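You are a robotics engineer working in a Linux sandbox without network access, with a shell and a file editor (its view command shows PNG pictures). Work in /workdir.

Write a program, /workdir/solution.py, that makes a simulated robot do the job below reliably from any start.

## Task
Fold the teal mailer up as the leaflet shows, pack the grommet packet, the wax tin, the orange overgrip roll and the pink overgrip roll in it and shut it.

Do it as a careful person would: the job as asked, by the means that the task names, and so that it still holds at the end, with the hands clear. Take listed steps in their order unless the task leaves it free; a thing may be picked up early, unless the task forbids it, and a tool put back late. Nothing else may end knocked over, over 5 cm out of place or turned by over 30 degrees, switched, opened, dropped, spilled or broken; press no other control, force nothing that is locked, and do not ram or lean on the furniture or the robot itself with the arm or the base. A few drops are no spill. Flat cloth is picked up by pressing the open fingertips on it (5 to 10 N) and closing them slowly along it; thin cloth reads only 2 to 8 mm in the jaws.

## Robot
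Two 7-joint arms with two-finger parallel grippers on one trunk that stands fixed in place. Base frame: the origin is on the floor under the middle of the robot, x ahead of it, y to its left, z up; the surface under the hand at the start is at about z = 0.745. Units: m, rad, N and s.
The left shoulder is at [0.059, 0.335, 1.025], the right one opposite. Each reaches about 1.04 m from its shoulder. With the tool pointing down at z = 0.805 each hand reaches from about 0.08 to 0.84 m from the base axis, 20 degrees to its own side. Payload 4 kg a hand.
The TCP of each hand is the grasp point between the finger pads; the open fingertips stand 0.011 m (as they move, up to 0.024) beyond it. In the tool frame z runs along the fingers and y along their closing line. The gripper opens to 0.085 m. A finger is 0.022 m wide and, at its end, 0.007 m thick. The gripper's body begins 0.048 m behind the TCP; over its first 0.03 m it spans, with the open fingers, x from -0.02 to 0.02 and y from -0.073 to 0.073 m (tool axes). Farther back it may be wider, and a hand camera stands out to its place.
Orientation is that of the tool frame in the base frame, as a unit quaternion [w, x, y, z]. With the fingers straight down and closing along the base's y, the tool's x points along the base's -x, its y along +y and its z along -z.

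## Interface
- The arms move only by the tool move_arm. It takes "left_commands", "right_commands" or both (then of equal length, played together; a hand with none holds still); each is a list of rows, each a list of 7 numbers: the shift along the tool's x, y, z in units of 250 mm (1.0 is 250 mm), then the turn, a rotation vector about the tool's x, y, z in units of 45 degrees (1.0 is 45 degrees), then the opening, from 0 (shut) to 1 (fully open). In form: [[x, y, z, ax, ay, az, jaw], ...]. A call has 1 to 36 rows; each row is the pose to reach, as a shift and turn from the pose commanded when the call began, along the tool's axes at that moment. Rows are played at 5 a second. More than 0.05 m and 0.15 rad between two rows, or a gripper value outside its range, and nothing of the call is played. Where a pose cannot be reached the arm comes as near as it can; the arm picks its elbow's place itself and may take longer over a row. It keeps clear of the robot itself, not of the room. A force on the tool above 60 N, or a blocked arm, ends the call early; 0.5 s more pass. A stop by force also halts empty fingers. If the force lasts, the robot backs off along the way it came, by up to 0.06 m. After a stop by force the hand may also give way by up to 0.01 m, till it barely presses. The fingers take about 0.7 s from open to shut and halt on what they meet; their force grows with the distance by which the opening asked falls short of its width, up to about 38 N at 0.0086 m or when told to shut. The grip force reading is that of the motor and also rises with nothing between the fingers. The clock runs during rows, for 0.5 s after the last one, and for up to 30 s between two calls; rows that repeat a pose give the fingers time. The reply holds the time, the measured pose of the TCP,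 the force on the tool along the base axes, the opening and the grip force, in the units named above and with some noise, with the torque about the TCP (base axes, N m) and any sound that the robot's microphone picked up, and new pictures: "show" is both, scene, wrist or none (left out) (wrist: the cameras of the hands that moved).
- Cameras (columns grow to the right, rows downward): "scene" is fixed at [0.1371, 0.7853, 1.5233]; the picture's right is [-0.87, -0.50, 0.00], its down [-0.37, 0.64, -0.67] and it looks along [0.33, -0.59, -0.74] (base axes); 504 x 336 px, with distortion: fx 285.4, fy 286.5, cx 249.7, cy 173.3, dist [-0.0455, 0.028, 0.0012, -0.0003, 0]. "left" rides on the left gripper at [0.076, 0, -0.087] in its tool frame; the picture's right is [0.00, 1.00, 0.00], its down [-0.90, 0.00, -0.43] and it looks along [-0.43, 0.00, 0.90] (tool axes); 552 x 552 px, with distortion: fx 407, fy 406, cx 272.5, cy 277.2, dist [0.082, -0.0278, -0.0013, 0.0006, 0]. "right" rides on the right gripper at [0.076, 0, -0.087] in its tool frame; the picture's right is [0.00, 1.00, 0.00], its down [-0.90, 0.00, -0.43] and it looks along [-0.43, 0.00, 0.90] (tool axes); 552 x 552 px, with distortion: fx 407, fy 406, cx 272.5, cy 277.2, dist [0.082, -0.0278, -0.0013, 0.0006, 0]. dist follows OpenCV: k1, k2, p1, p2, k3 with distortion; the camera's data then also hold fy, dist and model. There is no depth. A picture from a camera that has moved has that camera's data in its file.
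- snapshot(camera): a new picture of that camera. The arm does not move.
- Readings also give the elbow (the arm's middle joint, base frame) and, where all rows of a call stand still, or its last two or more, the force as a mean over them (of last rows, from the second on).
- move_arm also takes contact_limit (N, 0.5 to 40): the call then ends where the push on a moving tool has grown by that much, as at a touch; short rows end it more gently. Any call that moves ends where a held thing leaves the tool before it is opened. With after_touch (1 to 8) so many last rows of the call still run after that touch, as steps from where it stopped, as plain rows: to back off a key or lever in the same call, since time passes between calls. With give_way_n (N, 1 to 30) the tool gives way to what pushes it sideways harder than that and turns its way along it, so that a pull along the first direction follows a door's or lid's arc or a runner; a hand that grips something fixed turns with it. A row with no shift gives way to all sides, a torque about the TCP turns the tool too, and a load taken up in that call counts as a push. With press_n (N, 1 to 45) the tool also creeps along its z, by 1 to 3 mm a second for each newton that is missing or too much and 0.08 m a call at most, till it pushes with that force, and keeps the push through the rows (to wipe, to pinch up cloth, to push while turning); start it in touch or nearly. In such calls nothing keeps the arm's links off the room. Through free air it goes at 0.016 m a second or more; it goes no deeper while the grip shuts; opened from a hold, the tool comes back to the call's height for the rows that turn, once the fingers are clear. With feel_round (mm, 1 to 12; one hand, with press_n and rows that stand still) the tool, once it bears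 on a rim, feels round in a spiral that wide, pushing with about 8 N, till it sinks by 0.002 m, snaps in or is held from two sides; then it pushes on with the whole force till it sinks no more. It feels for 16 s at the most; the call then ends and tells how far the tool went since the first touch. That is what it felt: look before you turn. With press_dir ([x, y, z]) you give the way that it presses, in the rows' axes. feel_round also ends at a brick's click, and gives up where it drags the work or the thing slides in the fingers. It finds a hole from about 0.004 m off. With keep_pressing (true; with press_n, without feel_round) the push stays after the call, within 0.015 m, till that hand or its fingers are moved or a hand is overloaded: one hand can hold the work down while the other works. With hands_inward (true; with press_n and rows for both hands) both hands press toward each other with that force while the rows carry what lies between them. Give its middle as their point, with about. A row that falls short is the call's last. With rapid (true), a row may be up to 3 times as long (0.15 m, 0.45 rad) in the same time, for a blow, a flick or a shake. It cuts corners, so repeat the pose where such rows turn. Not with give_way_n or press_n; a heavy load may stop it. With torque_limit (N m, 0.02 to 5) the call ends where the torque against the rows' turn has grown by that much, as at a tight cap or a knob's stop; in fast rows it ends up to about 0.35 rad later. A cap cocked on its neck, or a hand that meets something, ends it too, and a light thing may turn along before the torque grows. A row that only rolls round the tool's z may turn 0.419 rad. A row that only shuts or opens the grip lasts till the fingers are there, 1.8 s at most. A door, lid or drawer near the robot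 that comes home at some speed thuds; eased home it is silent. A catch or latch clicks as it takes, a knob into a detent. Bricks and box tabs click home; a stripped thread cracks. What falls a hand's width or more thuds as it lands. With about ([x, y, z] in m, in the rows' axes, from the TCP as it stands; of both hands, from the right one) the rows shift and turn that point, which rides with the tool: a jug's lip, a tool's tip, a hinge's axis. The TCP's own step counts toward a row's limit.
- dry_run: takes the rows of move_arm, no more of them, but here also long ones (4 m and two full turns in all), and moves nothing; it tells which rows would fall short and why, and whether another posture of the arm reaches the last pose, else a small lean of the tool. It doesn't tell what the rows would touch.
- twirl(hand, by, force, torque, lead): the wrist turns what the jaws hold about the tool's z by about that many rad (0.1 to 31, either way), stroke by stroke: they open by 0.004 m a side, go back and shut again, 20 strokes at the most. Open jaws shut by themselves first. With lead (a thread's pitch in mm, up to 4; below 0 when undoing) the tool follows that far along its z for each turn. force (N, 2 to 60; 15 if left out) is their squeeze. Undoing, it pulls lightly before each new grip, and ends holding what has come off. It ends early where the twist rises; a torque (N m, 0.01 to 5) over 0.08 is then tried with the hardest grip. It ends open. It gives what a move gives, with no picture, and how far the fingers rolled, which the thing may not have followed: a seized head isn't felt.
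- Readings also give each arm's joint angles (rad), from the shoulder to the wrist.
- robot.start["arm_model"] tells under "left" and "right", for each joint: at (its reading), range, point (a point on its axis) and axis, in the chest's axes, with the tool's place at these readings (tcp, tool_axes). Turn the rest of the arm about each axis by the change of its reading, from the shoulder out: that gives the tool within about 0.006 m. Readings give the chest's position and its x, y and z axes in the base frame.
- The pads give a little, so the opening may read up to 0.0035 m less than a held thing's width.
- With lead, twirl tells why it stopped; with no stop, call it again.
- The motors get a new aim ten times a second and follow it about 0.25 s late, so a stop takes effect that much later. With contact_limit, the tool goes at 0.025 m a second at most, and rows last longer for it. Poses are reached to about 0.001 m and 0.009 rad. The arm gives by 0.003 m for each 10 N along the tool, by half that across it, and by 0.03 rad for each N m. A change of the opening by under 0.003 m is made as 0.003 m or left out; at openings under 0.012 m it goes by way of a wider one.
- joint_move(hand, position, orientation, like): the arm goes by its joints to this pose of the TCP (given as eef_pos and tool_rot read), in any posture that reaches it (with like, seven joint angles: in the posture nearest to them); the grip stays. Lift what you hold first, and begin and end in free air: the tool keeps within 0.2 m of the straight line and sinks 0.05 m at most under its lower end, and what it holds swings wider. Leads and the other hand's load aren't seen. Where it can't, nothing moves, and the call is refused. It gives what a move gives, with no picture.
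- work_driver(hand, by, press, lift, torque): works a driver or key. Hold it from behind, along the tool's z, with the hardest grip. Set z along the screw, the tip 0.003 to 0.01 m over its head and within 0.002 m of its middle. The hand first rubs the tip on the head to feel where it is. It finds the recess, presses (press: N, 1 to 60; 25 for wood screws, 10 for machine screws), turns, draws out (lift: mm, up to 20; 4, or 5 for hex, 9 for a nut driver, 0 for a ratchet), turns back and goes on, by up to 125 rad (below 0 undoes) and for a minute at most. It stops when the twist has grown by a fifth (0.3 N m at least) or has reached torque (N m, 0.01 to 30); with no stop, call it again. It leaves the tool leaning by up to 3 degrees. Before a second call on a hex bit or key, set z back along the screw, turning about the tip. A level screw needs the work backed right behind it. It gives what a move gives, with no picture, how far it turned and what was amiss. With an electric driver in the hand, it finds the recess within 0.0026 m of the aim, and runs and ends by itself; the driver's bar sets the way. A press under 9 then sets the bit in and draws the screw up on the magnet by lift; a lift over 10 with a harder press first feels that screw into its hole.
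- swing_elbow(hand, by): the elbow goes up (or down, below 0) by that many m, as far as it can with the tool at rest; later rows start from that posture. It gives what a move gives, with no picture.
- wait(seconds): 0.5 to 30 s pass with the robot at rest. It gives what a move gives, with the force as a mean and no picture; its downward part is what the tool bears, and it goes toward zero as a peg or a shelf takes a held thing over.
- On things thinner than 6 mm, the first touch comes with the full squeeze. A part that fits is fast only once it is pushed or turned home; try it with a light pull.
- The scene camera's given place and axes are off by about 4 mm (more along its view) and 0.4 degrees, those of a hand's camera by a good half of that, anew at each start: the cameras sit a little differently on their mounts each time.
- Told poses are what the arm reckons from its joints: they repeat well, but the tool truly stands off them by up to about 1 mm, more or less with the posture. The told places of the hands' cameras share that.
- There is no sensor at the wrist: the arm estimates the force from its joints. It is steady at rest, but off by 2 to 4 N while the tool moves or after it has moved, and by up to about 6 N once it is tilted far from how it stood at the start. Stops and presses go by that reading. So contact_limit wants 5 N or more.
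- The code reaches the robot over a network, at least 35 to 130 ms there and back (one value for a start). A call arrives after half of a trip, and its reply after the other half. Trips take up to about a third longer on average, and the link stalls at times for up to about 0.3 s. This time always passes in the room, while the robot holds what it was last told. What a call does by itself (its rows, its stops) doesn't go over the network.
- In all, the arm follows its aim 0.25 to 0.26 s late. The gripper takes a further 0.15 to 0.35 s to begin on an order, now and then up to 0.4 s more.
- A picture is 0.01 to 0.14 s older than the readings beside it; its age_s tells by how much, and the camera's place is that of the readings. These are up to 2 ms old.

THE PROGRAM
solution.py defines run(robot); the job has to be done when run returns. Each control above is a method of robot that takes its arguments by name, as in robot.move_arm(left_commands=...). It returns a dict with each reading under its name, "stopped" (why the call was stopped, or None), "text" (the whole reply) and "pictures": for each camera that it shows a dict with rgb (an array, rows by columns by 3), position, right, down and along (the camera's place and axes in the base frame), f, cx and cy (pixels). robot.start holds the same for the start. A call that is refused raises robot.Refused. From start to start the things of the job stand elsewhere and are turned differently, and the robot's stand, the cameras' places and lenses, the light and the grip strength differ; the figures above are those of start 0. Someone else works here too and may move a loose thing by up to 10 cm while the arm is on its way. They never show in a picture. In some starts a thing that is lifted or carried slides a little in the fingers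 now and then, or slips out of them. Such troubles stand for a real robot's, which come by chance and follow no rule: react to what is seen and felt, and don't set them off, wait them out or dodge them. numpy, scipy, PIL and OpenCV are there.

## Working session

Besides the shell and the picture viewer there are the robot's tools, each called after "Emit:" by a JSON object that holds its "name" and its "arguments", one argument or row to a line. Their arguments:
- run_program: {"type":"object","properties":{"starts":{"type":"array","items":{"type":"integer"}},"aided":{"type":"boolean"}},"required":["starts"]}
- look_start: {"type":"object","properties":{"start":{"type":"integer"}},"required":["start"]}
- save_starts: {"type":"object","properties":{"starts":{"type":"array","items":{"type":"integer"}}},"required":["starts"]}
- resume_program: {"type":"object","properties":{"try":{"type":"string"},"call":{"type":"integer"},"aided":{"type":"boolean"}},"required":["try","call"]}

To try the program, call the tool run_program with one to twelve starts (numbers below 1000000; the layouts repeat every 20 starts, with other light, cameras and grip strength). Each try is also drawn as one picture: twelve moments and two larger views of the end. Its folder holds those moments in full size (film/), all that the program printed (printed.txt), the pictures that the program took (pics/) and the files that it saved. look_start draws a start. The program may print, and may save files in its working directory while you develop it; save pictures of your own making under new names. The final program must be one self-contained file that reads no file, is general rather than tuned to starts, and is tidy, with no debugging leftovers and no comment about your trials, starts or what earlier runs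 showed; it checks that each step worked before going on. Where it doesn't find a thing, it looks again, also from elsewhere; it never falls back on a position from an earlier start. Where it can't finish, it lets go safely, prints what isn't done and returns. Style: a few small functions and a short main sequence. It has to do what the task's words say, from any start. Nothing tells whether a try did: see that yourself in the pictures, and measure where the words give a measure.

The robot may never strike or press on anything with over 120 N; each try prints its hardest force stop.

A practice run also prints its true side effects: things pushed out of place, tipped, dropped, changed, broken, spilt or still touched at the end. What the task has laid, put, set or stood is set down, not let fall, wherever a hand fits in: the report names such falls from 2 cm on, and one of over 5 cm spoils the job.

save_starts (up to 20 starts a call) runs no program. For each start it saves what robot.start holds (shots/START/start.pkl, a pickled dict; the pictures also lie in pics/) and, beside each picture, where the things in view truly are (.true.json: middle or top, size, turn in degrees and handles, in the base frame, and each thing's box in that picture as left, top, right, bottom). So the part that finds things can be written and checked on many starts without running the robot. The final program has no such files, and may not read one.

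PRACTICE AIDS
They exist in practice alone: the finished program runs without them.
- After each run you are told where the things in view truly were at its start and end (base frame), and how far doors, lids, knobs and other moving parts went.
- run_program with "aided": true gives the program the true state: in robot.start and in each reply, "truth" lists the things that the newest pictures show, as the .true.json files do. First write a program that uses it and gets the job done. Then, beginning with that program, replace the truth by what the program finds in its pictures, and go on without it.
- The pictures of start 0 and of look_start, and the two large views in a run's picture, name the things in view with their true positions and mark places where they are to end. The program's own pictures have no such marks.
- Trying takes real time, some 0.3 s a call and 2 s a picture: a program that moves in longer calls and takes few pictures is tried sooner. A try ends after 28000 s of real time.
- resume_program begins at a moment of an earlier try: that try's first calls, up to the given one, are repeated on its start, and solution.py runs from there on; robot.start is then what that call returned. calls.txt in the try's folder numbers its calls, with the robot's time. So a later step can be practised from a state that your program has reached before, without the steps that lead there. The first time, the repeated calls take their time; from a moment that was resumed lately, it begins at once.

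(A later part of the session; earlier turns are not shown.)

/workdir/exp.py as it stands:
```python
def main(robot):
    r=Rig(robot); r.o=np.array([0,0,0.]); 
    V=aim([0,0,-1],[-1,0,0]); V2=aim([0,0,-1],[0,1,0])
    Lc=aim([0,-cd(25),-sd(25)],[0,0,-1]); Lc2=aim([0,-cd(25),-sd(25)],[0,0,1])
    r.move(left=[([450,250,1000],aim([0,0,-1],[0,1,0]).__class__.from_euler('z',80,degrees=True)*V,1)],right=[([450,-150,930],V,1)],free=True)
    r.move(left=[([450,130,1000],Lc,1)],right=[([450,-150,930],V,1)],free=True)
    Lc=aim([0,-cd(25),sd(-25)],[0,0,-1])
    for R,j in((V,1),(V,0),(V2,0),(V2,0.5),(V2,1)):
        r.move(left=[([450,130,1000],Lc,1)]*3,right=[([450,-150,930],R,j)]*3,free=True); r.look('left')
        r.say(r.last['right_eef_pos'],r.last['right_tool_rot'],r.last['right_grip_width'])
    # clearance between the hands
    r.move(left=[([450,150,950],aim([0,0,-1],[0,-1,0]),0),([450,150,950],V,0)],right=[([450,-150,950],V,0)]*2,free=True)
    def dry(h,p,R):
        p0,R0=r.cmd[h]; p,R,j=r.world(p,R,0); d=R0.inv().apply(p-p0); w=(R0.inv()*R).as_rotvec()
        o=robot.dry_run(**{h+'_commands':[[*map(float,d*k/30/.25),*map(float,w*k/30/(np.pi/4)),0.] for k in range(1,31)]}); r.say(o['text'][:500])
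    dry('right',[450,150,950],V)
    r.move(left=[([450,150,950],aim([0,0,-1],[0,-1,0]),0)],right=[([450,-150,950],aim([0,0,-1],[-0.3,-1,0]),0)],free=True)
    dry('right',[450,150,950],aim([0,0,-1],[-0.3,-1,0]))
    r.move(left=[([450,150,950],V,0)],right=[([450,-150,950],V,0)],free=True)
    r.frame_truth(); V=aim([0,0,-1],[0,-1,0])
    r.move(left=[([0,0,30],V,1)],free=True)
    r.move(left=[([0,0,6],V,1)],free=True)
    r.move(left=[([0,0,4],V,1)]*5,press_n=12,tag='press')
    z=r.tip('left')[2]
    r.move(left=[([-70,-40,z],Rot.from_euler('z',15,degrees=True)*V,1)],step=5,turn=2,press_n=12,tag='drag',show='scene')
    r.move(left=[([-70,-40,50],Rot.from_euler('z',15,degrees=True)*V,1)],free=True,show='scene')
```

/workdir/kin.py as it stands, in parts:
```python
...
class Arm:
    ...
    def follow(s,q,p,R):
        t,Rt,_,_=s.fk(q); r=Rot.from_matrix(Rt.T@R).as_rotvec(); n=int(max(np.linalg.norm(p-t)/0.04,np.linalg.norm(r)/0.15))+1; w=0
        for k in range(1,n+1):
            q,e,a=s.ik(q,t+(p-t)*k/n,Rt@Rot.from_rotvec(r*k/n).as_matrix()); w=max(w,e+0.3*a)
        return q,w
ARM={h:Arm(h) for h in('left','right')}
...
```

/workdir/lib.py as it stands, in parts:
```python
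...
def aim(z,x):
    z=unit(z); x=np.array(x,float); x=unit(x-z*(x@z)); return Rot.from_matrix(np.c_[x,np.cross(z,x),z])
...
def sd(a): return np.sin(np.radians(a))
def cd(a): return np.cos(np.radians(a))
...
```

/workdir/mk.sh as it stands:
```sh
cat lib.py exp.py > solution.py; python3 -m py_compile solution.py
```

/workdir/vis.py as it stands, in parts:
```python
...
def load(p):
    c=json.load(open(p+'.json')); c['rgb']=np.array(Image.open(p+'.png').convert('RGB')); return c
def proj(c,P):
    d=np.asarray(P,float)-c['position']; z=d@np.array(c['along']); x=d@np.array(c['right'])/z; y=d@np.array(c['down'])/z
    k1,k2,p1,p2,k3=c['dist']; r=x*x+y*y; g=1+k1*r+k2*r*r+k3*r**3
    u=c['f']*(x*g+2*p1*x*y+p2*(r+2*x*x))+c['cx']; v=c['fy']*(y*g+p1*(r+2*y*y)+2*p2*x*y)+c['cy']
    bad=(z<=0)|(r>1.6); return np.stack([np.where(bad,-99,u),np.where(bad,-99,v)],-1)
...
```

```bash
cd /workdir; cat vis.py; cat tab.py; python3 tab.py; ls shots/0 shots/0/pics
```

```text
import json,numpy as np,cv2
from PIL import Image
def load(p):
    c=json.load(open(p+'.json')); c['rgb']=np.array(Image.open(p+'.png').convert('RGB')); return c
def proj(c,P):
    d=np.asarray(P,float)-c['position']; z=d@np.array(c['along']); x=d@np.array(c['right'])/z; y=d@np.array(c['down'])/z
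    k1,k2,p1,p2,k3=c['dist']; r=x*x+y*y; g=1+k1*r+k2*r*r+k3*r**3
    u=c['f']*(x*g+2*p1*x*y+p2*(r+2*x*x))+c['cx']; v=c['fy']*(y*g+p1*(r+2*y*y)+2*p2*x*y)+c['cy']
    bad=(z<=0)|(r>1.6); return np.stack([np.where(bad,-99,u),np.where(bad,-99,v)],-1)
def ortho(c,o,yaw,xr,yr,res,z=0.748):
    X,Y=np.meshgrid(np.arange(xr[0],xr[1],res),np.arange(yr[1],yr[0],-res)); a=np.radians(yaw)
    P=np.stack([o[0]+(X*np.cos(a)-Y*np.sin(a))/1000,o[1]+(X*np.sin(a)+Y*np.cos(a))/1000,0*X+z],-1)
    uv=proj(c,P).astype(np.float32); return cv2.remap(c['rgb'],uv[...,0],uv[...,1],cv2.INTER_CUBIC)
import json,numpy as np,pickle
for i in range(20):
    T={}
    for c in ['scene','left','right']:
        for t in json.load(open(f'shots/{i}/pics/000_{c}.true.json'))['things']: T[t['name']]=t
    m=T['teal mailer']
    s=pickle.load(open(f'shots/{i}/start.pkl','rb'))
    print(i,m['centre'],m['size'],m['yaw'],'| board',T.get('order board',{}).get('centre'),T.get('order board',{}).get('yaw'))
    print('    ',[ (n[:4],T[n]['centre'][:2],T[n]['yaw']) for n in ['grommet packet','wax tin','orange overgrip roll','pink overgrip roll'] if n in T])
names={}
for i in range(20):
    T={}
    for c in ['scene','left','right']:
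        for t in json.load(open(f'shots/{i}/pics/000_{c}.true.json'))['things']: T[t['name']]=t
    m=T['teal mailer']; a=np.radians(m['yaw']); R=np.array([[np.cos(a),np.sin(a)],[-np.sin(a),np.cos(a)]])
    for n,t in T.items():
        if 'pivot' in t:
            f=lambda p:R@(np.array(p[:2])-m['centre'][:2])*1000
            names.setdefault(n,[]).append(np.r_[f(t['centre']),f(t['pivot']),f(t['handles'][0]) if 'handles' in t else [0,0],t['shut_open']])
        elif n not in names: names[n]=None
for n,v in names.items():
    print(n, None if v is None else (len(v),np.mean(v,0).round(1),np.std(v,0).round(1)))
0 [0.356, 0.292, 0.746] [0.206, 0.133, 0.003] -71.0 | board [0.389, -0.19, 0.749] -54.0
     [('grom', [0.403, -0.127], -50.0), ('wax ', [0.453, -0.195], -54.0), ('oran', [0.322, -0.187], -54.0), ('pink', [0.372, -0.254], -34.0)]
1 [0.409, 0.299, 0.746] [0.206, 0.133, 0.003] -81.0 | board [0.487, -0.172, 0.749] 159.0
     [('grom', [0.509, -0.232], 163.0), ('wax ', [0.431, -0.201], 159.0), ('oran', [0.545, -0.139], 159.0), ('pink', [0.467, -0.108], 179.0)]
2 [0.363, 0.178, 0.746] [0.206, 0.133, 0.003] -99.0 | board [0.481, -0.151, 0.749] 179.0
     [('grom', [0.522, -0.2], -177.0), ('wax ', [0.438, -0.198], 179.0), ('oran', [0.524, -0.1], 179.0), ('pink', [0.44, -0.098], -161.0)]
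3 [0.358, 0.216, 0.746] [0.206, 0.133, 0.003] -75.0 | board [0.404, -0.193, 0.749] 71.0
     [('grom', [0.345, -0.217], 75.0), ('wax ', [0.373, -0.138], 71.0), ('oran', [0.439, -0.25], 71.0), ('pink', [0.467, -0.171], 91.0)]
4 [0.362, 0.25, 0.746] [0.206, 0.133, 0.003] -81.0 | board [0.345, -0.239, 0.749] -8.0
     [('grom', [0.311, -0.186], -4.0), ('wax ', [0.394, -0.198], -8.0), ('oran', [0.297, -0.285], -8.0), ('pink', [0.38, -0.297], 12.0)]
5 [0.362, 0.158, 0.746] [0.206, 0.133, 0.003] -78.0 | board [0.474, -0.239, 0.749] -22.0
     [('grom', [0.454, -0.179], -18.0), ('wax ', [0.531, -0.21], -22.0), ('oran', [0.416, -0.271], -22.0), ('pink', [0.494, -0.303], -2.0)]
6 [0.414, 0.23, 0.746] [0.206, 0.133, 0.003] -68.0 | board None None
     [('grom', [0.429, -0.111], -58.0), ('wax ', [0.469, -0.185], -62.0), ('oran', [0.341, -0.158], -62.0), ('pink', [0.381, -0.232], -42.0)]
7 [0.459, 0.258, 0.746] [0.206, 0.133, 0.003] -84.0 | board [0.426, -0.082, 0.749] 83.0
     [('grom', [0.373, -0.117], 87.0), ('wax ', [0.384, -0.034], 83.0), ('oran', [0.472, -0.13], 83.0), ('pink', [0.483, -0.046], 103.0)]
8 [0.361, 0.313, 0.746] [0.206, 0.133, 0.003] -85.0 | board [0.362, -0.17, 0.749] -138.0
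     [('grom', [0.426, -0.178], -134.0), ('wax ', [0.363, -0.234], -138.0), ('oran', [0.359, -0.104], -138.0), ('pink', [0.296, -0.16], -118.0)]
9 [0.361, 0.22, 0.746] [0.206, 0.133, 0.003] -90.0 | board [0.361, -0.233, 0.749] -162.0
     [('grom', [0.416, -0.265], -158.0), ('wax ', [0.337, -0.292], -162.0), ('oran', [0.385, -0.17], -162.0), ('pink', [0.305, -0.197], -142.0)]
10 [0.416, 0.162, 0.746] [0.206, 0.133, 0.003] -86.0 | board [0.425, -0.29, 0.749] -117.0
     [('grom', [0.487, -0.274], -113.0), ('wax ', [0.449, -0.349], -117.0), ('oran', [0.397, -0.229], -117.0), ('pink', [0.36, -0.304], -97.0)]
11 [0.457, 0.202, 0.746] [0.206, 0.133, 0.003] -92.0 | board [0.485, -0.185, 0.749] -3.0
     [('grom', [0.446, -0.135], 1.0), ('wax ', [0.529, -0.139], -3.0), ('oran', [0.441, -0.235], -3.0), ('pink', [0.525, -0.239], 17.0)]
12 [0.365, 0.259, 0.746] [0.206, 0.133, 0.003] -80.0 | board [0.472, -0.09, 0.749] 96.0
     [('grom', [0.429, -0.137], 100.0), ('wax ', [0.419, -0.053], 96.0), ('oran', [0.528, -0.126], 96.0), ('pink', [0.519, -0.042], 116.0)]
13 [0.365, 0.25, 0.746] [0.206, 0.133, 0.003] -101.0 | board [0.47, -0.153, 0.749] 4.0
     [('grom', [0.425, -0.108], 8.0), ('wax ', [0.509, -0.102], 4.0), ('oran', [0.431, -0.208], 4.0), ('pink', [0.515, -0.202], 24.0)]
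14 [0.359, 0.202, 0.746] [0.206, 0.133, 0.003] -91.0 | board [0.324, -0.154, 0.749] -103.0
     [('grom', [0.38, -0.124], -99.0), ('wax ', [0.361, -0.205], -103.0), ('oran', [0.282, -0.101], -103.0), ('pink', [0.263, -0.183], -83.0)]
15 [0.361, 0.266, 0.746] [0.206, 0.133, 0.003] -93.0 | board [0.451, -0.127, 0.749] 94.0
     [('grom', [0.406, -0.172], 98.0), ('wax ', [0.401, -0.089], 94.0), ('oran', [0.506, -0.166], 94.0), ('pink', [0.501, -0.082], 114.0)]
16 [0.357, 0.196, 0.746] [0.206, 0.133, 0.003] -90.0 | board [0.352, -0.175, 0.749] -7.0
     [('grom', [0.316, -0.123], -3.0), ('wax ', [0.4, -0.133], -7.0), ('oran', [0.305, -0.222], -7.0), ('pink', [0.388, -0.232], 13.0)]
17 [0.366, 0.119, 0.746] [0.206, 0.133, 0.003] -108.0 | board [0.477, -0.273, 0.749] -158.0
     [('grom', [0.534, -0.302], -154.0), ('wax ', [0.456, -0.333], -158.0), ('oran', [0.497, -0.209], -158.0), ('pink', [0.419, -0.24], -138.0)]
18 [0.457, 0.237, 0.746] [0.206, 0.133, 0.003] -79.0 | board [0.585, -0.136, 0.749] 177.0
     [('grom', [0.624, -0.186], -179.0), ('wax ', [0.54, -0.181], 177.0), ('oran', [0.63, -0.086], 177.0), ('pink', [0.546, -0.081], -163.0)]
19 [0.457, 0.238, 0.746] [0.206, 0.133, 0.003] -96.0 | board [0.455, -0.164, 0.749] 9.0
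     [('grom', [0.406, -0.124], 13.0), ('wax ', [0.489, -0.11], 9.0), ('oran', [0.422, -0.222], 9.0), ('pink', [0.505, -0.209], 29.0)]
teal mailer None
grommet packet None
teal mailer inside None
wax tin None
orange overgrip roll None
pink overgrip roll None
order board None
teal mailer right outer wall (17, array([135.2,  -0.3, 103.3,  -0.2,   0. ,   0. ,  90. ,   0. ]), array([0.3, 0.8, 0.3, 0.7, 0. , 0. , 0. , 0. ]))
teal mailer right wall top (9, array([170. ,  -0.2, 166.4,  -0.4,   0. ,   0. ,  90. ,   0. ]), array([0.4, 1.1, 0.4, 0.9, 0. , 0. , 0. , 0. ]))
teal mailer right back ear (18, array([130. ,  96.5, 100.1,  98.6, 154.6,  92.5,  90. ,   0. ]), array([0.6, 0.8, 0.7, 0.6, 0.7, 0.9, 0. , 0. ]))
teal mailer right inner wall (6, array([ 2.042e+02, -5.000e-01,  1.730e+02, -2.000e-01,  2.276e+02,
       -2.000e-01,  9.000e+01,  0.000e+00]), array([0.5, 1.3, 0.4, 1.1, 0.5, 1.3, 0. , 0. ]))
teal mailer right front ear (3, array([130.4, -96.7, 100.4, -98.9, 155. , -92.5,  90. ,   0. ]), array([0.4, 0.9, 0.4, 0.7, 0.6, 0.9, 0. , 0. ]))
teal mailer back wall (20, array([ 0.3, 98.2,  0.3, 66.5,  0. ,  0. , 90. ,  0. ]), array([0.7, 0.2, 0.5, 0.4, 0. , 0. , 0. , 0. ]))
teal mailer right lid wing (16, array([116. , 196. ,  92.3, 192.6, 138.3, 210. ,  90. ,   0. ]), array([1.1, 0.8, 1. , 0.6, 1.1, 0.9, 0. , 0. ]))
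teal mailer front wall (8, array([ -0.1, -97.7,   0.2, -66.7,   0. ,   0. ,  90. ,   0. ]), array([0.5, 0.2, 0.2, 0.4, 0. , 0. , 0. , 0. ]))
teal mailer lid (20, array([  0.3, 194.4,   0.2, 129.5,   0. ,   0. ,  90. ,   0. ]), array([1. , 0.4, 0.8, 0.3, 0. , 0. , 0. , 0. ]))
teal mailer left back ear (14, array([-129.4,   96.9,  -99.5,   99. , -154.1,   92.9,   90. ,    0. ]), array([0.6, 0.7, 0.6, 0.4, 0.6, 0.8, 0. , 0. ]))
teal mailer left lid wing (12, array([-115. ,  196.2,  -91.6,  192.9, -137.6,  210.7,   90. ,    0. ]), array([0.8, 0.6, 1. , 0.5, 0.9, 0.6, 0. , 0. ]))
teal mailer left outer wall (9, array([-134.8,    0.2, -103.1,    0.2,    0. ,    0. ,   90. ,    0. ]), array([0.4, 0.7, 0.3, 0.7, 0. , 0. , 0. , 0. ]))
teal mailer left wall top (6, array([-169.8,    0.4, -166.2,    0.2,    0. ,    0. ,   90. ,    0. ]), array([0.5, 1.1, 0.4, 1. , 0. , 0. , 0. , 0. ]))
teal mailer left inner wall (2, array([-2.037e+02,  3.000e-01, -1.729e+02,  0.000e+00, -2.268e+02,
        1.000e-01,  9.000e+01,  0.000e+00]), array([0.3, 1.1, 0.1, 1.1, 0.3, 1.6, 0. , 0. ]))
teal mailer tuck flap (11, array([  0.5, 287.1,   0.4, 259. ,   0.6, 307.1,  90. ,   0. ]), array([1.5, 0.4, 1.5, 0.3, 1.6, 0.5, 0. , 0. ]))
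red scrap tray None
teal mailer left front ear (4, array([-129.8,  -96.7, -100.1,  -98.6, -154.6,  -92.7,   90. ,    0. ]), array([0.6, 0.9, 0.3, 0.7, 0.5, 1.1, 0. , 0. ]))
mailer leaflet None
shots/0:
pics
start.pkl

shots/0/pics:
000_left.json
000_left.png
000_left.true.json
000_right.json
000_right.png
000_right.true.json
000_scene.json
000_scene.png
000_scene.true.json
```

View /workdir/start0/pics/000_scene.png

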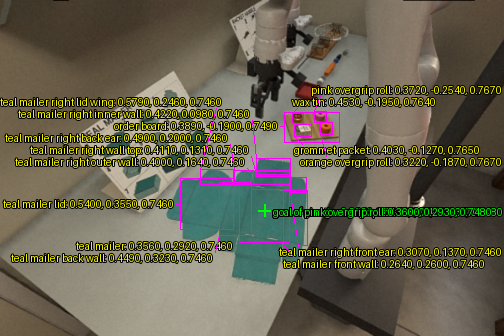

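```bash
cd /workdir; ls v pics runs; python3 -c "
import json
d=json.load(open('shots/11/pics/000_left.true.json'))
for t in d['things']: print(t)
print({k:v for k,v in d.items() if k!='things'})
"
```

```text
pics:

runs:
002_start0
003_start10
004_start16
005_start16
006_start16
007_start16
008_start16
009_start16
010_start16
011_start16
012_start11
013_start11
014_start11
015_start11

v:
a.png
b.png
sc0.png
sc1.png
{'name': 'teal mailer', 'centre': [0.457, 0.202, 0.746], 'size': [0.206, 0.133, 0.003], 'yaw': -92.0, 'tilt': 0, 'foot_top_z': [0.745, 0.748], 'box': [111, 32, 371, 211]}
{'name': 'grommet packet', 'centre': [0.446, -0.135, 0.765], 'size': [0.04, 0.06, 0.022], 'yaw': 1.0, 'tilt': 0, 'foot_top_z': [0.754, 0.776]}
{'name': 'teal mailer inside', 'top': [0.461, 0.201, 0.748], 'size': [0.162, 0.106], 'yaw': -92.0}
{'name': 'wax tin', 'centre': [0.529, -0.139, 0.764], 'size': [0.049, 0.049, 0.021], 'yaw': -3.0, 'tilt': 0, 'foot_top_z': [0.754, 0.775]}
{'name': 'orange overgrip roll', 'centre': [0.441, -0.235, 0.767], 'size': [0.044, 0.044, 0.026], 'yaw': -3.0, 'tilt': 0, 'foot_top_z': [0.754, 0.78]}
{'name': 'pink overgrip roll', 'centre': [0.525, -0.239, 0.767], 'size': [0.044, 0.044, 0.026], 'yaw': 17.0, 'tilt': 0, 'foot_top_z': [0.754, 0.78]}
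{'name': 'order board', 'centre': [0.485, -0.185, 0.749], 'size': [0.17, 0.2, 0.009], 'yaw': -3.0, 'tilt': 0, 'foot_top_z': [0.745, 0.754]}
{'name': 'teal mailer back wall', 'centre': [0.555, 0.197, 0.746], 'moves': 'turns', 'axis': [-0.04, -1.0, 0.0], 'pivot': [0.523, 0.199, 0.746], 'now': -0.0, 'shut_open': [90.0, 0.0], 'box': [134, 201, 345, 270]}
{'name': 'teal mailer left outer wall', 'centre': [0.462, 0.336, 0.746], 'moves': 'turns', 'axis': [1.0, -0.04, 0.0], 'pivot': [0.461, 0.305, 0.746], 'now': 0.0, 'shut_open': [90.0, 0.0], 'box': [348, 44, 451, 214]}
{'name': 'teal mailer left back ear', 'centre': [0.559, 0.327, 0.746], 'handles': [[0.556, 0.352, 0.746]], 'moves': 'turns', 'axis': [1.0, -0.04, 0.0], 'pivot': [0.559, 0.297, 0.746], 'now': 0.0, 'shut_open': [90.0, 0.0], 'box': [338, 212, 409, 268]}
{'name': 'teal mailer front wall', 'centre': [0.359, 0.206, 0.746], 'moves': 'turns', 'axis': [0.04, 1.0, 0.0], 'pivot': [0.39, 0.204, 0.746], 'now': 0.0, 'shut_open': [90.0, 0.0], 'box': [110, -7, 373, 47]}
{'name': 'teal mailer left wall top', 'centre': [0.464, 0.371, 0.746], 'moves': 'turns', 'axis': [1.0, -0.04, 0.0], 'pivot': [0.464, 0.368, 0.746], 'now': 0.0, 'shut_open': [90.0, 0.0], 'box': [416, 53, 457, 210]}
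{'name': 'teal mailer lid', 'centre': [0.651, 0.193, 0.746], 'moves': 'turns', 'axis': [-0.04, -1.0, 0.0], 'pivot': [0.586, 0.196, 0.746], 'now': 0.0, 'shut_open': [90.0, 0.0], 'box': [149, 262, 331, 371]}
{'name': 'teal mailer left front ear', 'centre': [0.365, 0.335, 0.746], 'handles': [[0.37, 0.36, 0.746]], 'moves': 'turns', 'axis': [1.0, -0.04, 0.0], 'pivot': [0.362, 0.306, 0.746], 'now': -0.0, 'shut_open': [90.0, 0.0], 'box': [367, -8, 457, 46]}
{'name': 'teal mailer right outer wall', 'centre': [0.451, 0.067, 0.746], 'moves': 'turns', 'axis': [-1.0, 0.04, 0.0], 'pivot': [0.452, 0.098, 0.746], 'now': 0.0, 'shut_open': [90.0, 0.0], 'box': [26, 26, 132, 202]}
{'name': 'teal mailer right back ear', 'centre': [0.548, 0.068, 0.746], 'handles': [[0.543, 0.043, 0.746]], 'moves': 'turns', 'axis': [-1.0, 0.04, 0.0], 'pivot': [0.551, 0.098, 0.746], 'now': 0.0, 'shut_open': [90.0, 0.0], 'box': [68, 200, 142, 260]}
{'time_s': 0.0}
```

```bash
cd /workdir; ls runs/002_start0/pics runs/003_start10/pics; cat > chk.py <<'E'
from kin import *
from lib import aim,sd,cd,ext
def seq(h,L,q=None):
    a=ARM[h]; q=a.q0 if q is None else q
    for p,R in L:
        q,w=a.follow(q,np.array(p)/1000-R.apply([0,0,0.024]),R.as_matrix()); print(h,p,round(w,4),q.round(2))
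    return q
if __name__=='__main__':
    V=aim([0,0,-1],[-1,0,0])
    Rz=lambda a:Rot.from_euler('z',a,degrees=True)
    seq('left',[([450,250,1000],Rz(90)*V),([450,150,960],aim([0,-cd(25),-sd(25)],[0,0,1]))])
    seq('left',[([450,250,1000],Rz(90)*V),([450,150,960],aim([0,-cd(45),-sd(45)],[0,0,1]))])
E
python3 chk.py
```

```text
runs/002_start0/pics:
000_left.json
000_left.png
000_right.json
000_right.png
000_scene.json
000_scene.png
001_left.json
001_left.png
001_scene.json
001_scene.png
002_left.json
002_left.png
002_scene.json
002_scene.png
003_left.json
003_left.png
003_scene.json
003_scene.png
004_left.json
004_left.png
004_scene.json
004_scene.png
005_left.json
005_left.png
005_scene.json
005_scene.png
006_right.json
006_right.png
006_scene.json
006_scene.png

runs/003_start10/pics:
000_left.json
000_left.png
000_right.json
000_right.png
000_scene.json
000_scene.png
001_left.json
001_left.png
001_right.json
001_right.png
001_scene.json
001_scene.png
008_left.json
008_left.png
008_scene.json
008_scene.png
009_left.json
009_left.png
009_scene.json
009_scene.png
010_left.json
010_left.png
010_scene.json
010_scene.png
011_left.json
011_left.png
011_scene.json
011_scene.png
012_left.json
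012_left.png
012_scene.json
012_scene.png
013_left.json
013_left.png
013_scene.json
013_scene.png
014_left.json
014_left.png
014_scene.json
014_scene.png
015_left.json
015_left.png
015_scene.json
015_scene.png
left [450, 250, 1000] 0.0 [-0.06  0.26 -0.33  1.65  0.09  1.25  1.28]
left [450, 150, 960] 0.0 [-0.69  0.7  -0.55  1.96 -0.89  1.08  2.41]
left [450, 250, 1000] 0.0 [-0.06  0.26 -0.33  1.65  0.09  1.25  1.28]
left [450, 150, 960] 0.0 [-0.51  0.46 -0.5   1.91 -0.7   1.    2.06]
```

```bash
cd /workdir; python3 - <<'E'
import re
s=open('exp.py').read()
s=s.replace("Lc=aim([0,-cd(25),-sd(25)],[0,0,-1]); Lc2=aim([0,-cd(25),-sd(25)],[0,0,1])","Lc=aim([0,-cd(5),-sd(5)],[0,0,1])")
s=s.replace("    Lc=aim([0,-cd(25),sd(-25)],[0,0,-1])\n","")
s=s.replace("'z',80,","'z',90,").replace("[450,130,1000]","[450,60,1000]")
open('exp.py','w').write(s)
E
cat > /tmp/c.py <<'E'
import sys; sys.path.insert(0,'/workdir')
from chk import *
V=aim([0,0,-1],[-1,0,0]);Rz=lambda a:Rot.from_euler('z',a,degrees=True)
seq('left',[([450,250,1000],Rz(90)*V),([450,60,1000],aim([0,-cd(5),-sd(5)],[0,0,1]))])
E
python3 /tmp/c.py; sh mk.sh; python3 -c "
from PIL import Image
ims=[Image.open('/workdir/runs/002_start0/pics/00%d_left.png'%i) for i in (2,3,4,5)]
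W=Image.new('RGB',(1104,1104))
for i,m in enumerate(ims): W.paste(m,(552*(i%2),552*(i//2)))
W.save('/workdir/v/a.png')"
```

```text
left [450, 250, 1000] 0.0 [-0.06  0.26 -0.33  1.65  0.09  1.25  1.28]
left [450, 60, 1000] 0.0 [-0.65  0.94 -0.73  2.02 -1.15  1.02  2.66]
```

View /workdir/v/a.png

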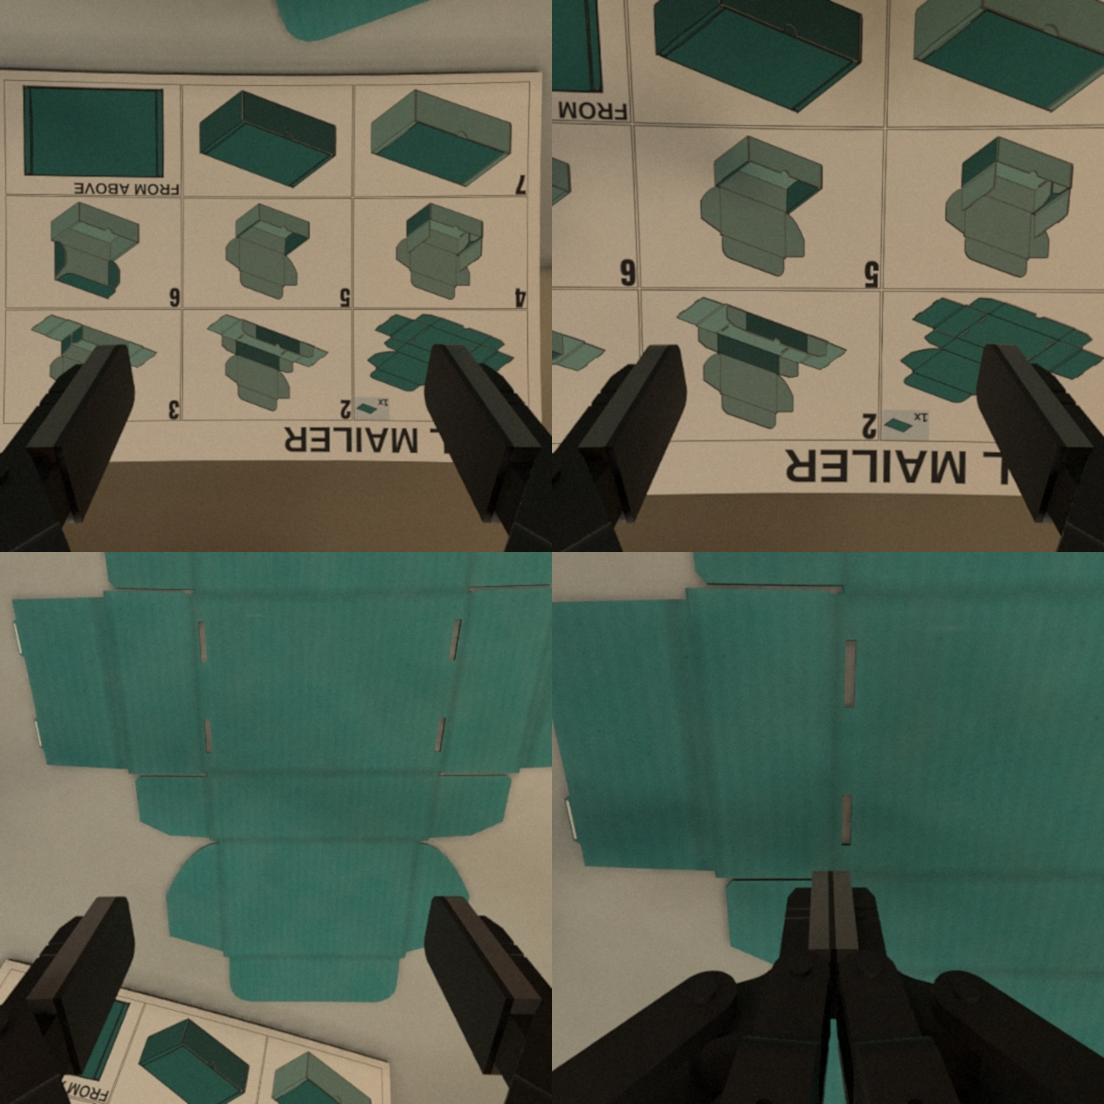

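Emit:
{"name": "run_program", "arguments": {
  "starts": [11],
  "aided": true
}}

```text
start 11: the program ran to its end; ended at 38 s after 22 calls; force stops 0; side effects: none; picture: runs/016_start11/film.png
truly, at the start (base frame, m): teal mailer middle [0.457, 0.202, 0.746], turned -92.0 degrees; grommet packet middle [0.446, -0.135, 0.765], turned 1.0 degrees; teal mailer inside top [0.461, 0.201, 0.748], turned -92.0 degrees; wax tin middle [0.529, -0.139, 0.764], turned -3.0 degrees; orange overgrip roll middle [0.441, -0.235, 0.767], turned -3.0 degrees; pink overgrip roll middle [0.525, -0.239, 0.767], turned 17.0 degrees; order board middle [0.485, -0.185, 0.749], turned -3.0 degrees; teal mailer back wall middle [0.555, 0.197, 0.746], turned to -0.0 degrees (shut 90.0, open 0.0); teal mailer left outer wall middle [0.462, 0.336, 0.746], turned to 0.0 degrees (shut 90.0, open 0.0); teal mailer left back ear middle [0.559, 0.327, 0.746], turned to 0.0 degrees (shut 90.0, open 0.0); teal mailer front wall middle [0.359, 0.206, 0.746], turned to 0.0 degrees (shut 90.0, open 0.0); teal mailer left wall top middle [0.464, 0.371, 0.746], turned to 0.0 degrees (shut 90.0, open 0.0); teal mailer lid middle [0.651, 0.193, 0.746], turned to 0.0 degrees (shut 90.0, open 0.0); teal mailer left front ear middle [0.365, 0.335, 0.746], turned to -0.0 degrees (shut 90.0, open 0.0); teal mailer right outer wall middle [0.451, 0.067, 0.746], turned to 0.0 degrees (shut 90.0, open 0.0); teal mailer right back ear middle [0.548, 0.068, 0.746], turned to 0.0 degrees (shut 90.0, open 0.0)
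truly, at the end (base frame, m): teal mailer middle [0.438, 0.234, 0.747], turned -92.0 degrees; grommet packet middle [0.446, -0.135, 0.765], turned 1.0 degrees; teal mailer inside top [0.442, 0.234, 0.748], turned -92.0 degrees; wax tin middle [0.529, -0.139, 0.764], turned -3.0 degrees; orange overgrip roll middle [0.441, -0.235, 0.767], turned -3.0 degrees; pink overgrip roll middle [0.525, -0.239, 0.767], turned 17.0 degrees; teal mailer front wall middle [0.341, 0.237, 0.747], turned to 0.2 degrees (shut 90.0, open 0.0); teal mailer left outer wall middle [0.442, 0.369, 0.746], turned to -0.0 degrees (shut 90.0, open 0.0); teal mailer left front ear middle [0.346, 0.367, 0.747], turned to 0.1 degrees (shut 90.0, open 0.0); teal mailer back wall middle [0.537, 0.231, 0.747], turned to 0.0 degrees (shut 90.0, open 0.0); teal mailer left wall top middle [0.443, 0.404, 0.746], turned to 0.0 degrees (shut 90.0, open 0.0); teal mailer left back ear middle [0.539, 0.361, 0.747], turned to 0.1 degrees (shut 90.0, open 0.0); teal mailer left inner wall middle [0.445, 0.438, 0.747], turned to 0.0 degrees (shut 90.0, open 0.0); teal mailer right outer wall middle [0.434, 0.099, 0.747], turned to 0.3 degrees (shut 90.0, open 0.0); teal mailer right front ear middle [0.338, 0.107, 0.747], turned to 0.0 degrees (shut 90.0, open 0.0); teal mailer right back ear middle [0.531, 0.101, 0.747], turned to 0.0 degrees (shut 90.0, open 0.0)
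truly, parts that move: teal mailer back wall turns from 90 (shut) to 0 (open) degrees: -0 at the start, -0 to -0 on the way, 0 at the end; teal mailer left outer wall turns from 90 (shut) to 0 (open) degrees: 0 at the start, 0 to 0 on the way, -0 at the end; teal mailer left back ear turns from 90 (shut) to 0 (open) degrees: 0 at the start, 0 to 0.1 on the way, 0.1 at the end; teal mailer front wall turns from 90 (shut) to 0 (open) degrees: 0 at the start, 0 to 0.2 on the way, 0.2 at the end; teal mailer left wall top turns from 90 (shut) to 0 (open) degrees: 0 at the start, 0 to 0 on the way, 0 at the end; teal mailer lid turns from 90 (shut) to 0 (open) degrees: 0 at the start, 0 to 0 on the way, 0 at the end; teal mailer left front ear turns from 90 (shut) to 0 (open) degrees: -0 at the start, -0 to 0.1 on the way, 0.1 at the end; teal mailer right outer wall turns from 90 (shut) to 0 (open) degrees: 0 at the start, 0 to 0.4 on the way, 0.3 at the end
```

```bash
cd /workdir; d=$(ls -d runs/*|tail -1); cat $d/log.txt; ls $d/pics | grep png; python3 -c "
from PIL import Image
import glob
f=sorted(glob.glob('$d/pics/*_left.png'))[1:6]
W=Image.new('RGB',(1656,1104))
for i,m in enumerate(f): W.paste(Image.open(m),(552*(i%3),552*(i//3)))
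W.save('/workdir/v/a.png')"
```

```text
   TRUE ([0.457, 0.202, 0.746], -92.0, 0) 
#1  L[ 450.   249.3 1000.1] d[-0.  -0.7  0.1] a0.2 F[ 2. -0. -2.] R[ 449.6 -150.3  930.2] d[-0.4 -0.3  0.2] a0.2 F[-1.  1.  0.]
#2  L[ 449.8   61.  1000.3] d[-0.2  1.   0.3] a0.2 F[-3. -0. -2.] R[ 450.6 -150.   930.3] d[ 0.6 -0.   0.3] a0.2 F[-1.  2.  1.]
#3  L[449.8  60.1 999.9] d[-0.2  0.1 -0.1] a0.3 F[-2. -0. -2.] R[ 450.6 -149.9  930.2] d[0.6 0.1 0.2] a0.4 F[-0.  2.  0.]
#4 snap left
   TRUE ([0.457, 0.202, 0.746], -92.0, 0) 
[0.4506, -0.15, 0.9412] [-0.002, 0.0, 1.0, 0.003] 0.0851
#5  L[449.8  60.2 999.9] d[-0.2  0.2 -0.1] a0.4 F[-2. -1. -2.] R[ 449.3 -149.9  929.7] d[-0.7  0.1 -0.3] a0.2 F[-1.  0.  0.]
#6 snap left
   TRUE ([0.457, 0.202, 0.746], -92.0, 0) 
[0.4493, -0.1499, 0.9537] [-0.001, -0.001, 1.0, 0.001] 0.0
#7  L[449.9  60.2 999.9] d[-0.1  0.2 -0.1] a0.4 F[-2. -0. -2.] R[ 449.9 -150.1  929.4] d[-0.1 -0.1 -0.6] a0.3 F[-1.  1. -1.]
#8 snap left
   TRUE ([0.457, 0.202, 0.746], -92.0, 0) 
[0.45, -0.1501, 0.9534] [-0.002, 0.707, 0.707, -0.001] 0.0
#9  L[449.9  60.2 999.9] d[-0.1  0.2 -0.1] a0.2 F[-3. -0. -3.] R[ 450.  -150.3  929.8] d[ 0.  -0.3 -0.2] a0.3 F[-1.  1.  0.]
#10 snap left
   TRUE ([0.457, 0.202, 0.746], -92.0, 0) 
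[0.4501, -0.1503, 0.9521] [-0.002, 0.707, 0.707, -0.001] 0.0422
#11  L[450.   60.2 999.9] d[-0.   0.2 -0.1] a0.4 F[-3. -0. -3.] R[ 450.2 -149.9  929.9] d[ 0.2  0.1 -0.1] a0.3 F[-1.  0. -1.]
#12 snap left
   TRUE ([0.457, 0.202, 0.746], -92.0, 0) 
[0.4502, -0.1499, 0.9409] [-0.002, 0.708, 0.707, -0.001] 0.0848
#13  L[450.3 150.1 950. ] d[ 0.3  0.1 -0. ] a0.2 F[ 1.  1. -1.] R[ 449.9 -149.5  949.8] d[-0.1  0.5 -0.2] a0.2 F[ 0.  0. -0.]
right hand would fall short: row 21, 22, 23, 24, 25, 26, 27, 28, 29, 30 (row 21: the arm would meet the other arm; short by 0.006 m and 0.0 rad; no clear posture reaches the last pose from here; it does with the tool turned by [0.367, 0.367, 0.0] rad about the base axes)
#14  L[450.2 150.  949.7] d[ 0.2 -0.  -0.3] a0.2 F[-0.  1. -2.] R[ 449.9 -150.1  949.8] d[-0.1 -0.1 -0.2] a0.3 F[-0.  0.  0.]
right hand would fall short: row 22, 23, 24, 25, 26, 27, 28, 29, 30 (row 22: the arm would meet the other arm; short by 0.012 m and 0.0 rad; no clear posture reaches the last pose from here; it does with the tool turned by [-0.157, -0.506, 0.0] rad about the base axes)
#15  L[450.1 149.7 949.5] d[ 0.1 -0.3 -0.5] a0.3 F[-2. -0. -0.] R[ 450.  -149.6  949.7] d[-0.   0.4 -0.3] a0.3 F[-2.  1.  0.]
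#16  L[-0.   0.7 29.7] d[-0.   0.7 -0.3] a0.2 F[ 1. -0. -2.]
#17  L[ 0.5 -0.3  5.4] d[ 0.5 -0.3 -0.6] a0.1 F[ 1. -0. -1.]
#18 press L[0.7 0.6 2.2] d[ 0.7  0.6 -1.8] a0.3 F[-1. -3. 11.]
#19 drag L[-66.1 -37.    1.7] d[ 3.9  3.  -0.5] a1.1 F[ 4.  2. 10.]
   TRUE ([0.439, 0.233, 0.746], -92.0, 0) 
#20  L[-73.1 -44.3  43.2] d[-3.1 -4.3 -6.8] a0.9 F[ 1.  0. -2.] stopped in row 2 (left hand): the held thing left the tool; the commanded pose is now the measured one
   TRUE ([0.438, 0.234, 0.747], -92.0, 0) 
000_left.png
000_right.png
000_scene.png
005_left.png
007_left.png
010_left.png
012_left.png
014_left.png
025_scene.png
026_scene.png
```

View /workdir/v/a.png

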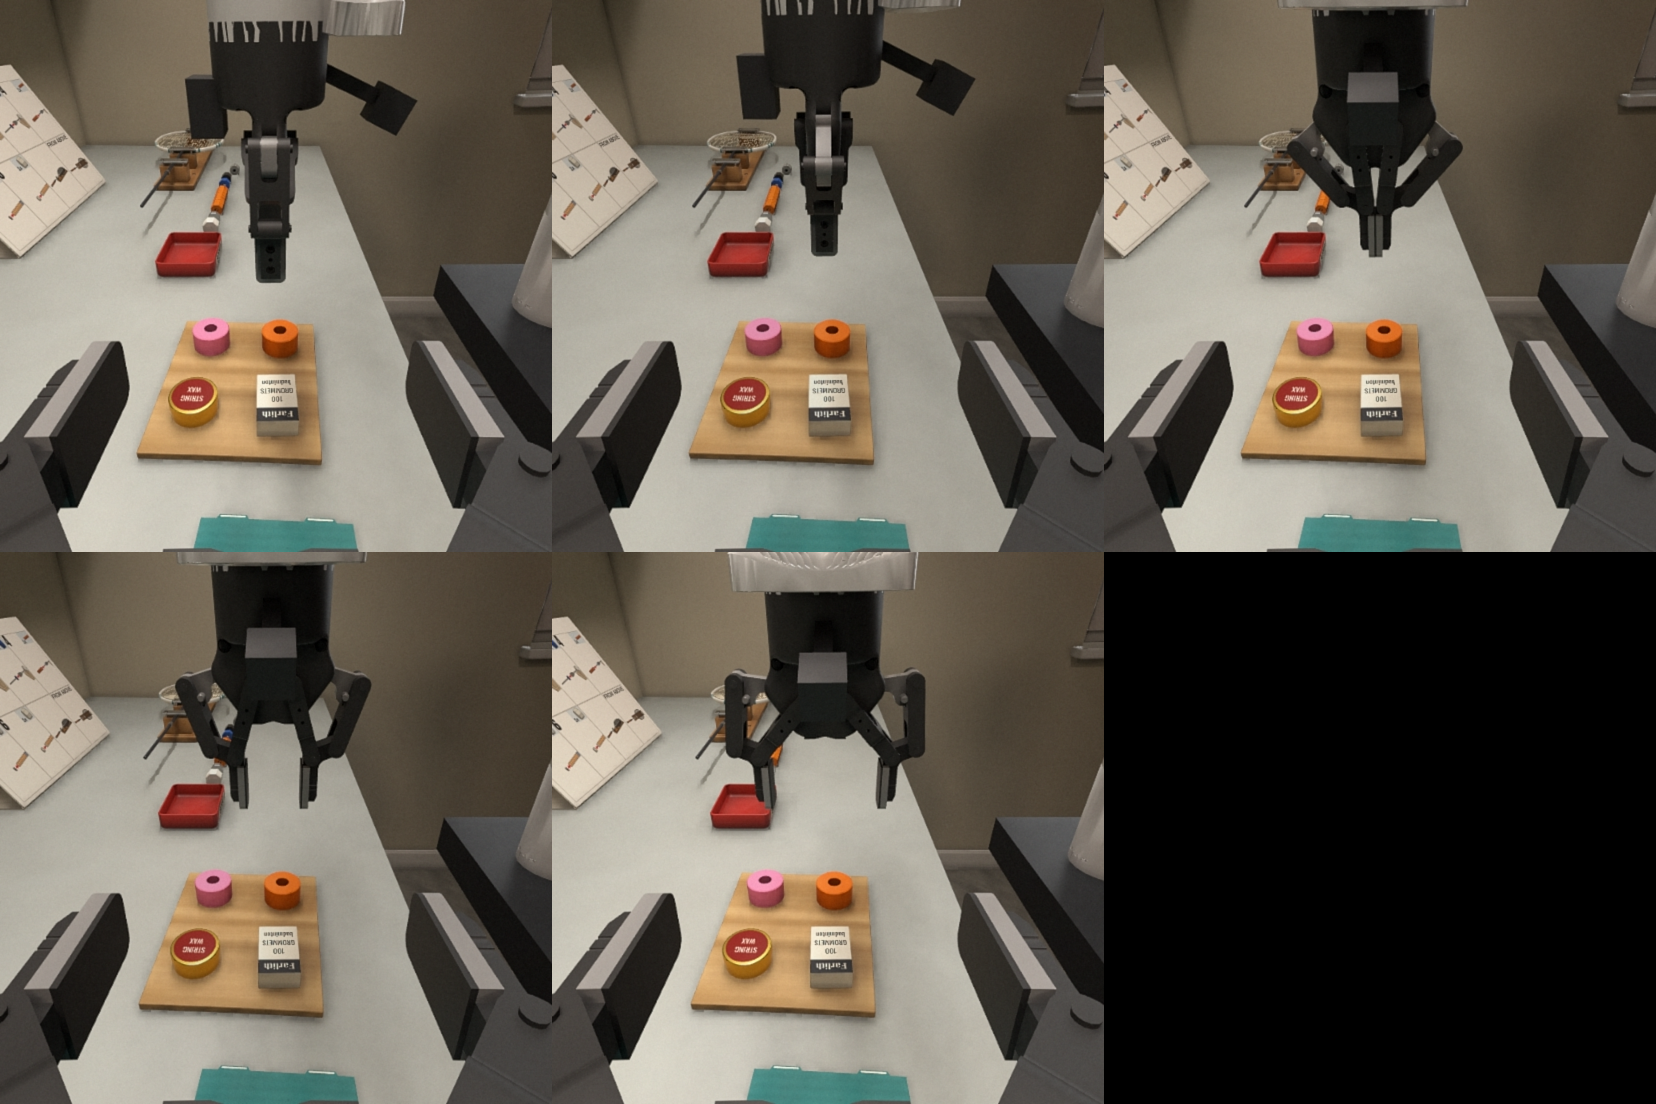

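```bash
cd /workdir
python3 - <<'E'
from vis import *
out=[]
for n in ('007','010','012','014'):
    c=load('runs/016_start11/pics/%s_left'%n)
    X,Z=np.meshgrid(np.arange(100,-100,-0.4),np.arange(190,-10,-0.4))
    P=np.stack([0.45+X/1000,0*X-0.15,0.93+Z/1000],-1)
    uv=proj(c,P).astype(np.float32); im=cv2.remap(c['rgb'],uv[...,0],uv[...,1],cv2.INTER_CUBIC)
    im=(255*(im/255.)**0.6).astype(np.uint8)
    for g in range(-100,101,20):
        cv2.line(im,(int((100-g)/.4),0),(int((100-g)/.4),500),(0,255,255),1); cv2.putText(im,str(g),(int((100-g)/.4),495),0,0.35,(255,0,0))
    for g in range(0,190,20):
        cv2.line(im,(0,int((190-g)/.4)),(500,int((190-g)/.4)),(0,255,255),1); cv2.putText(im,str(g),(0,int((190-g)/.4)),0,0.35,(255,0,0))
    out.append(im)
Image.fromarray(np.vstack([np.hstack(out[:2]),np.hstack(out[2:])])).save('v/a.png')
E
```

```text
(no output)
```

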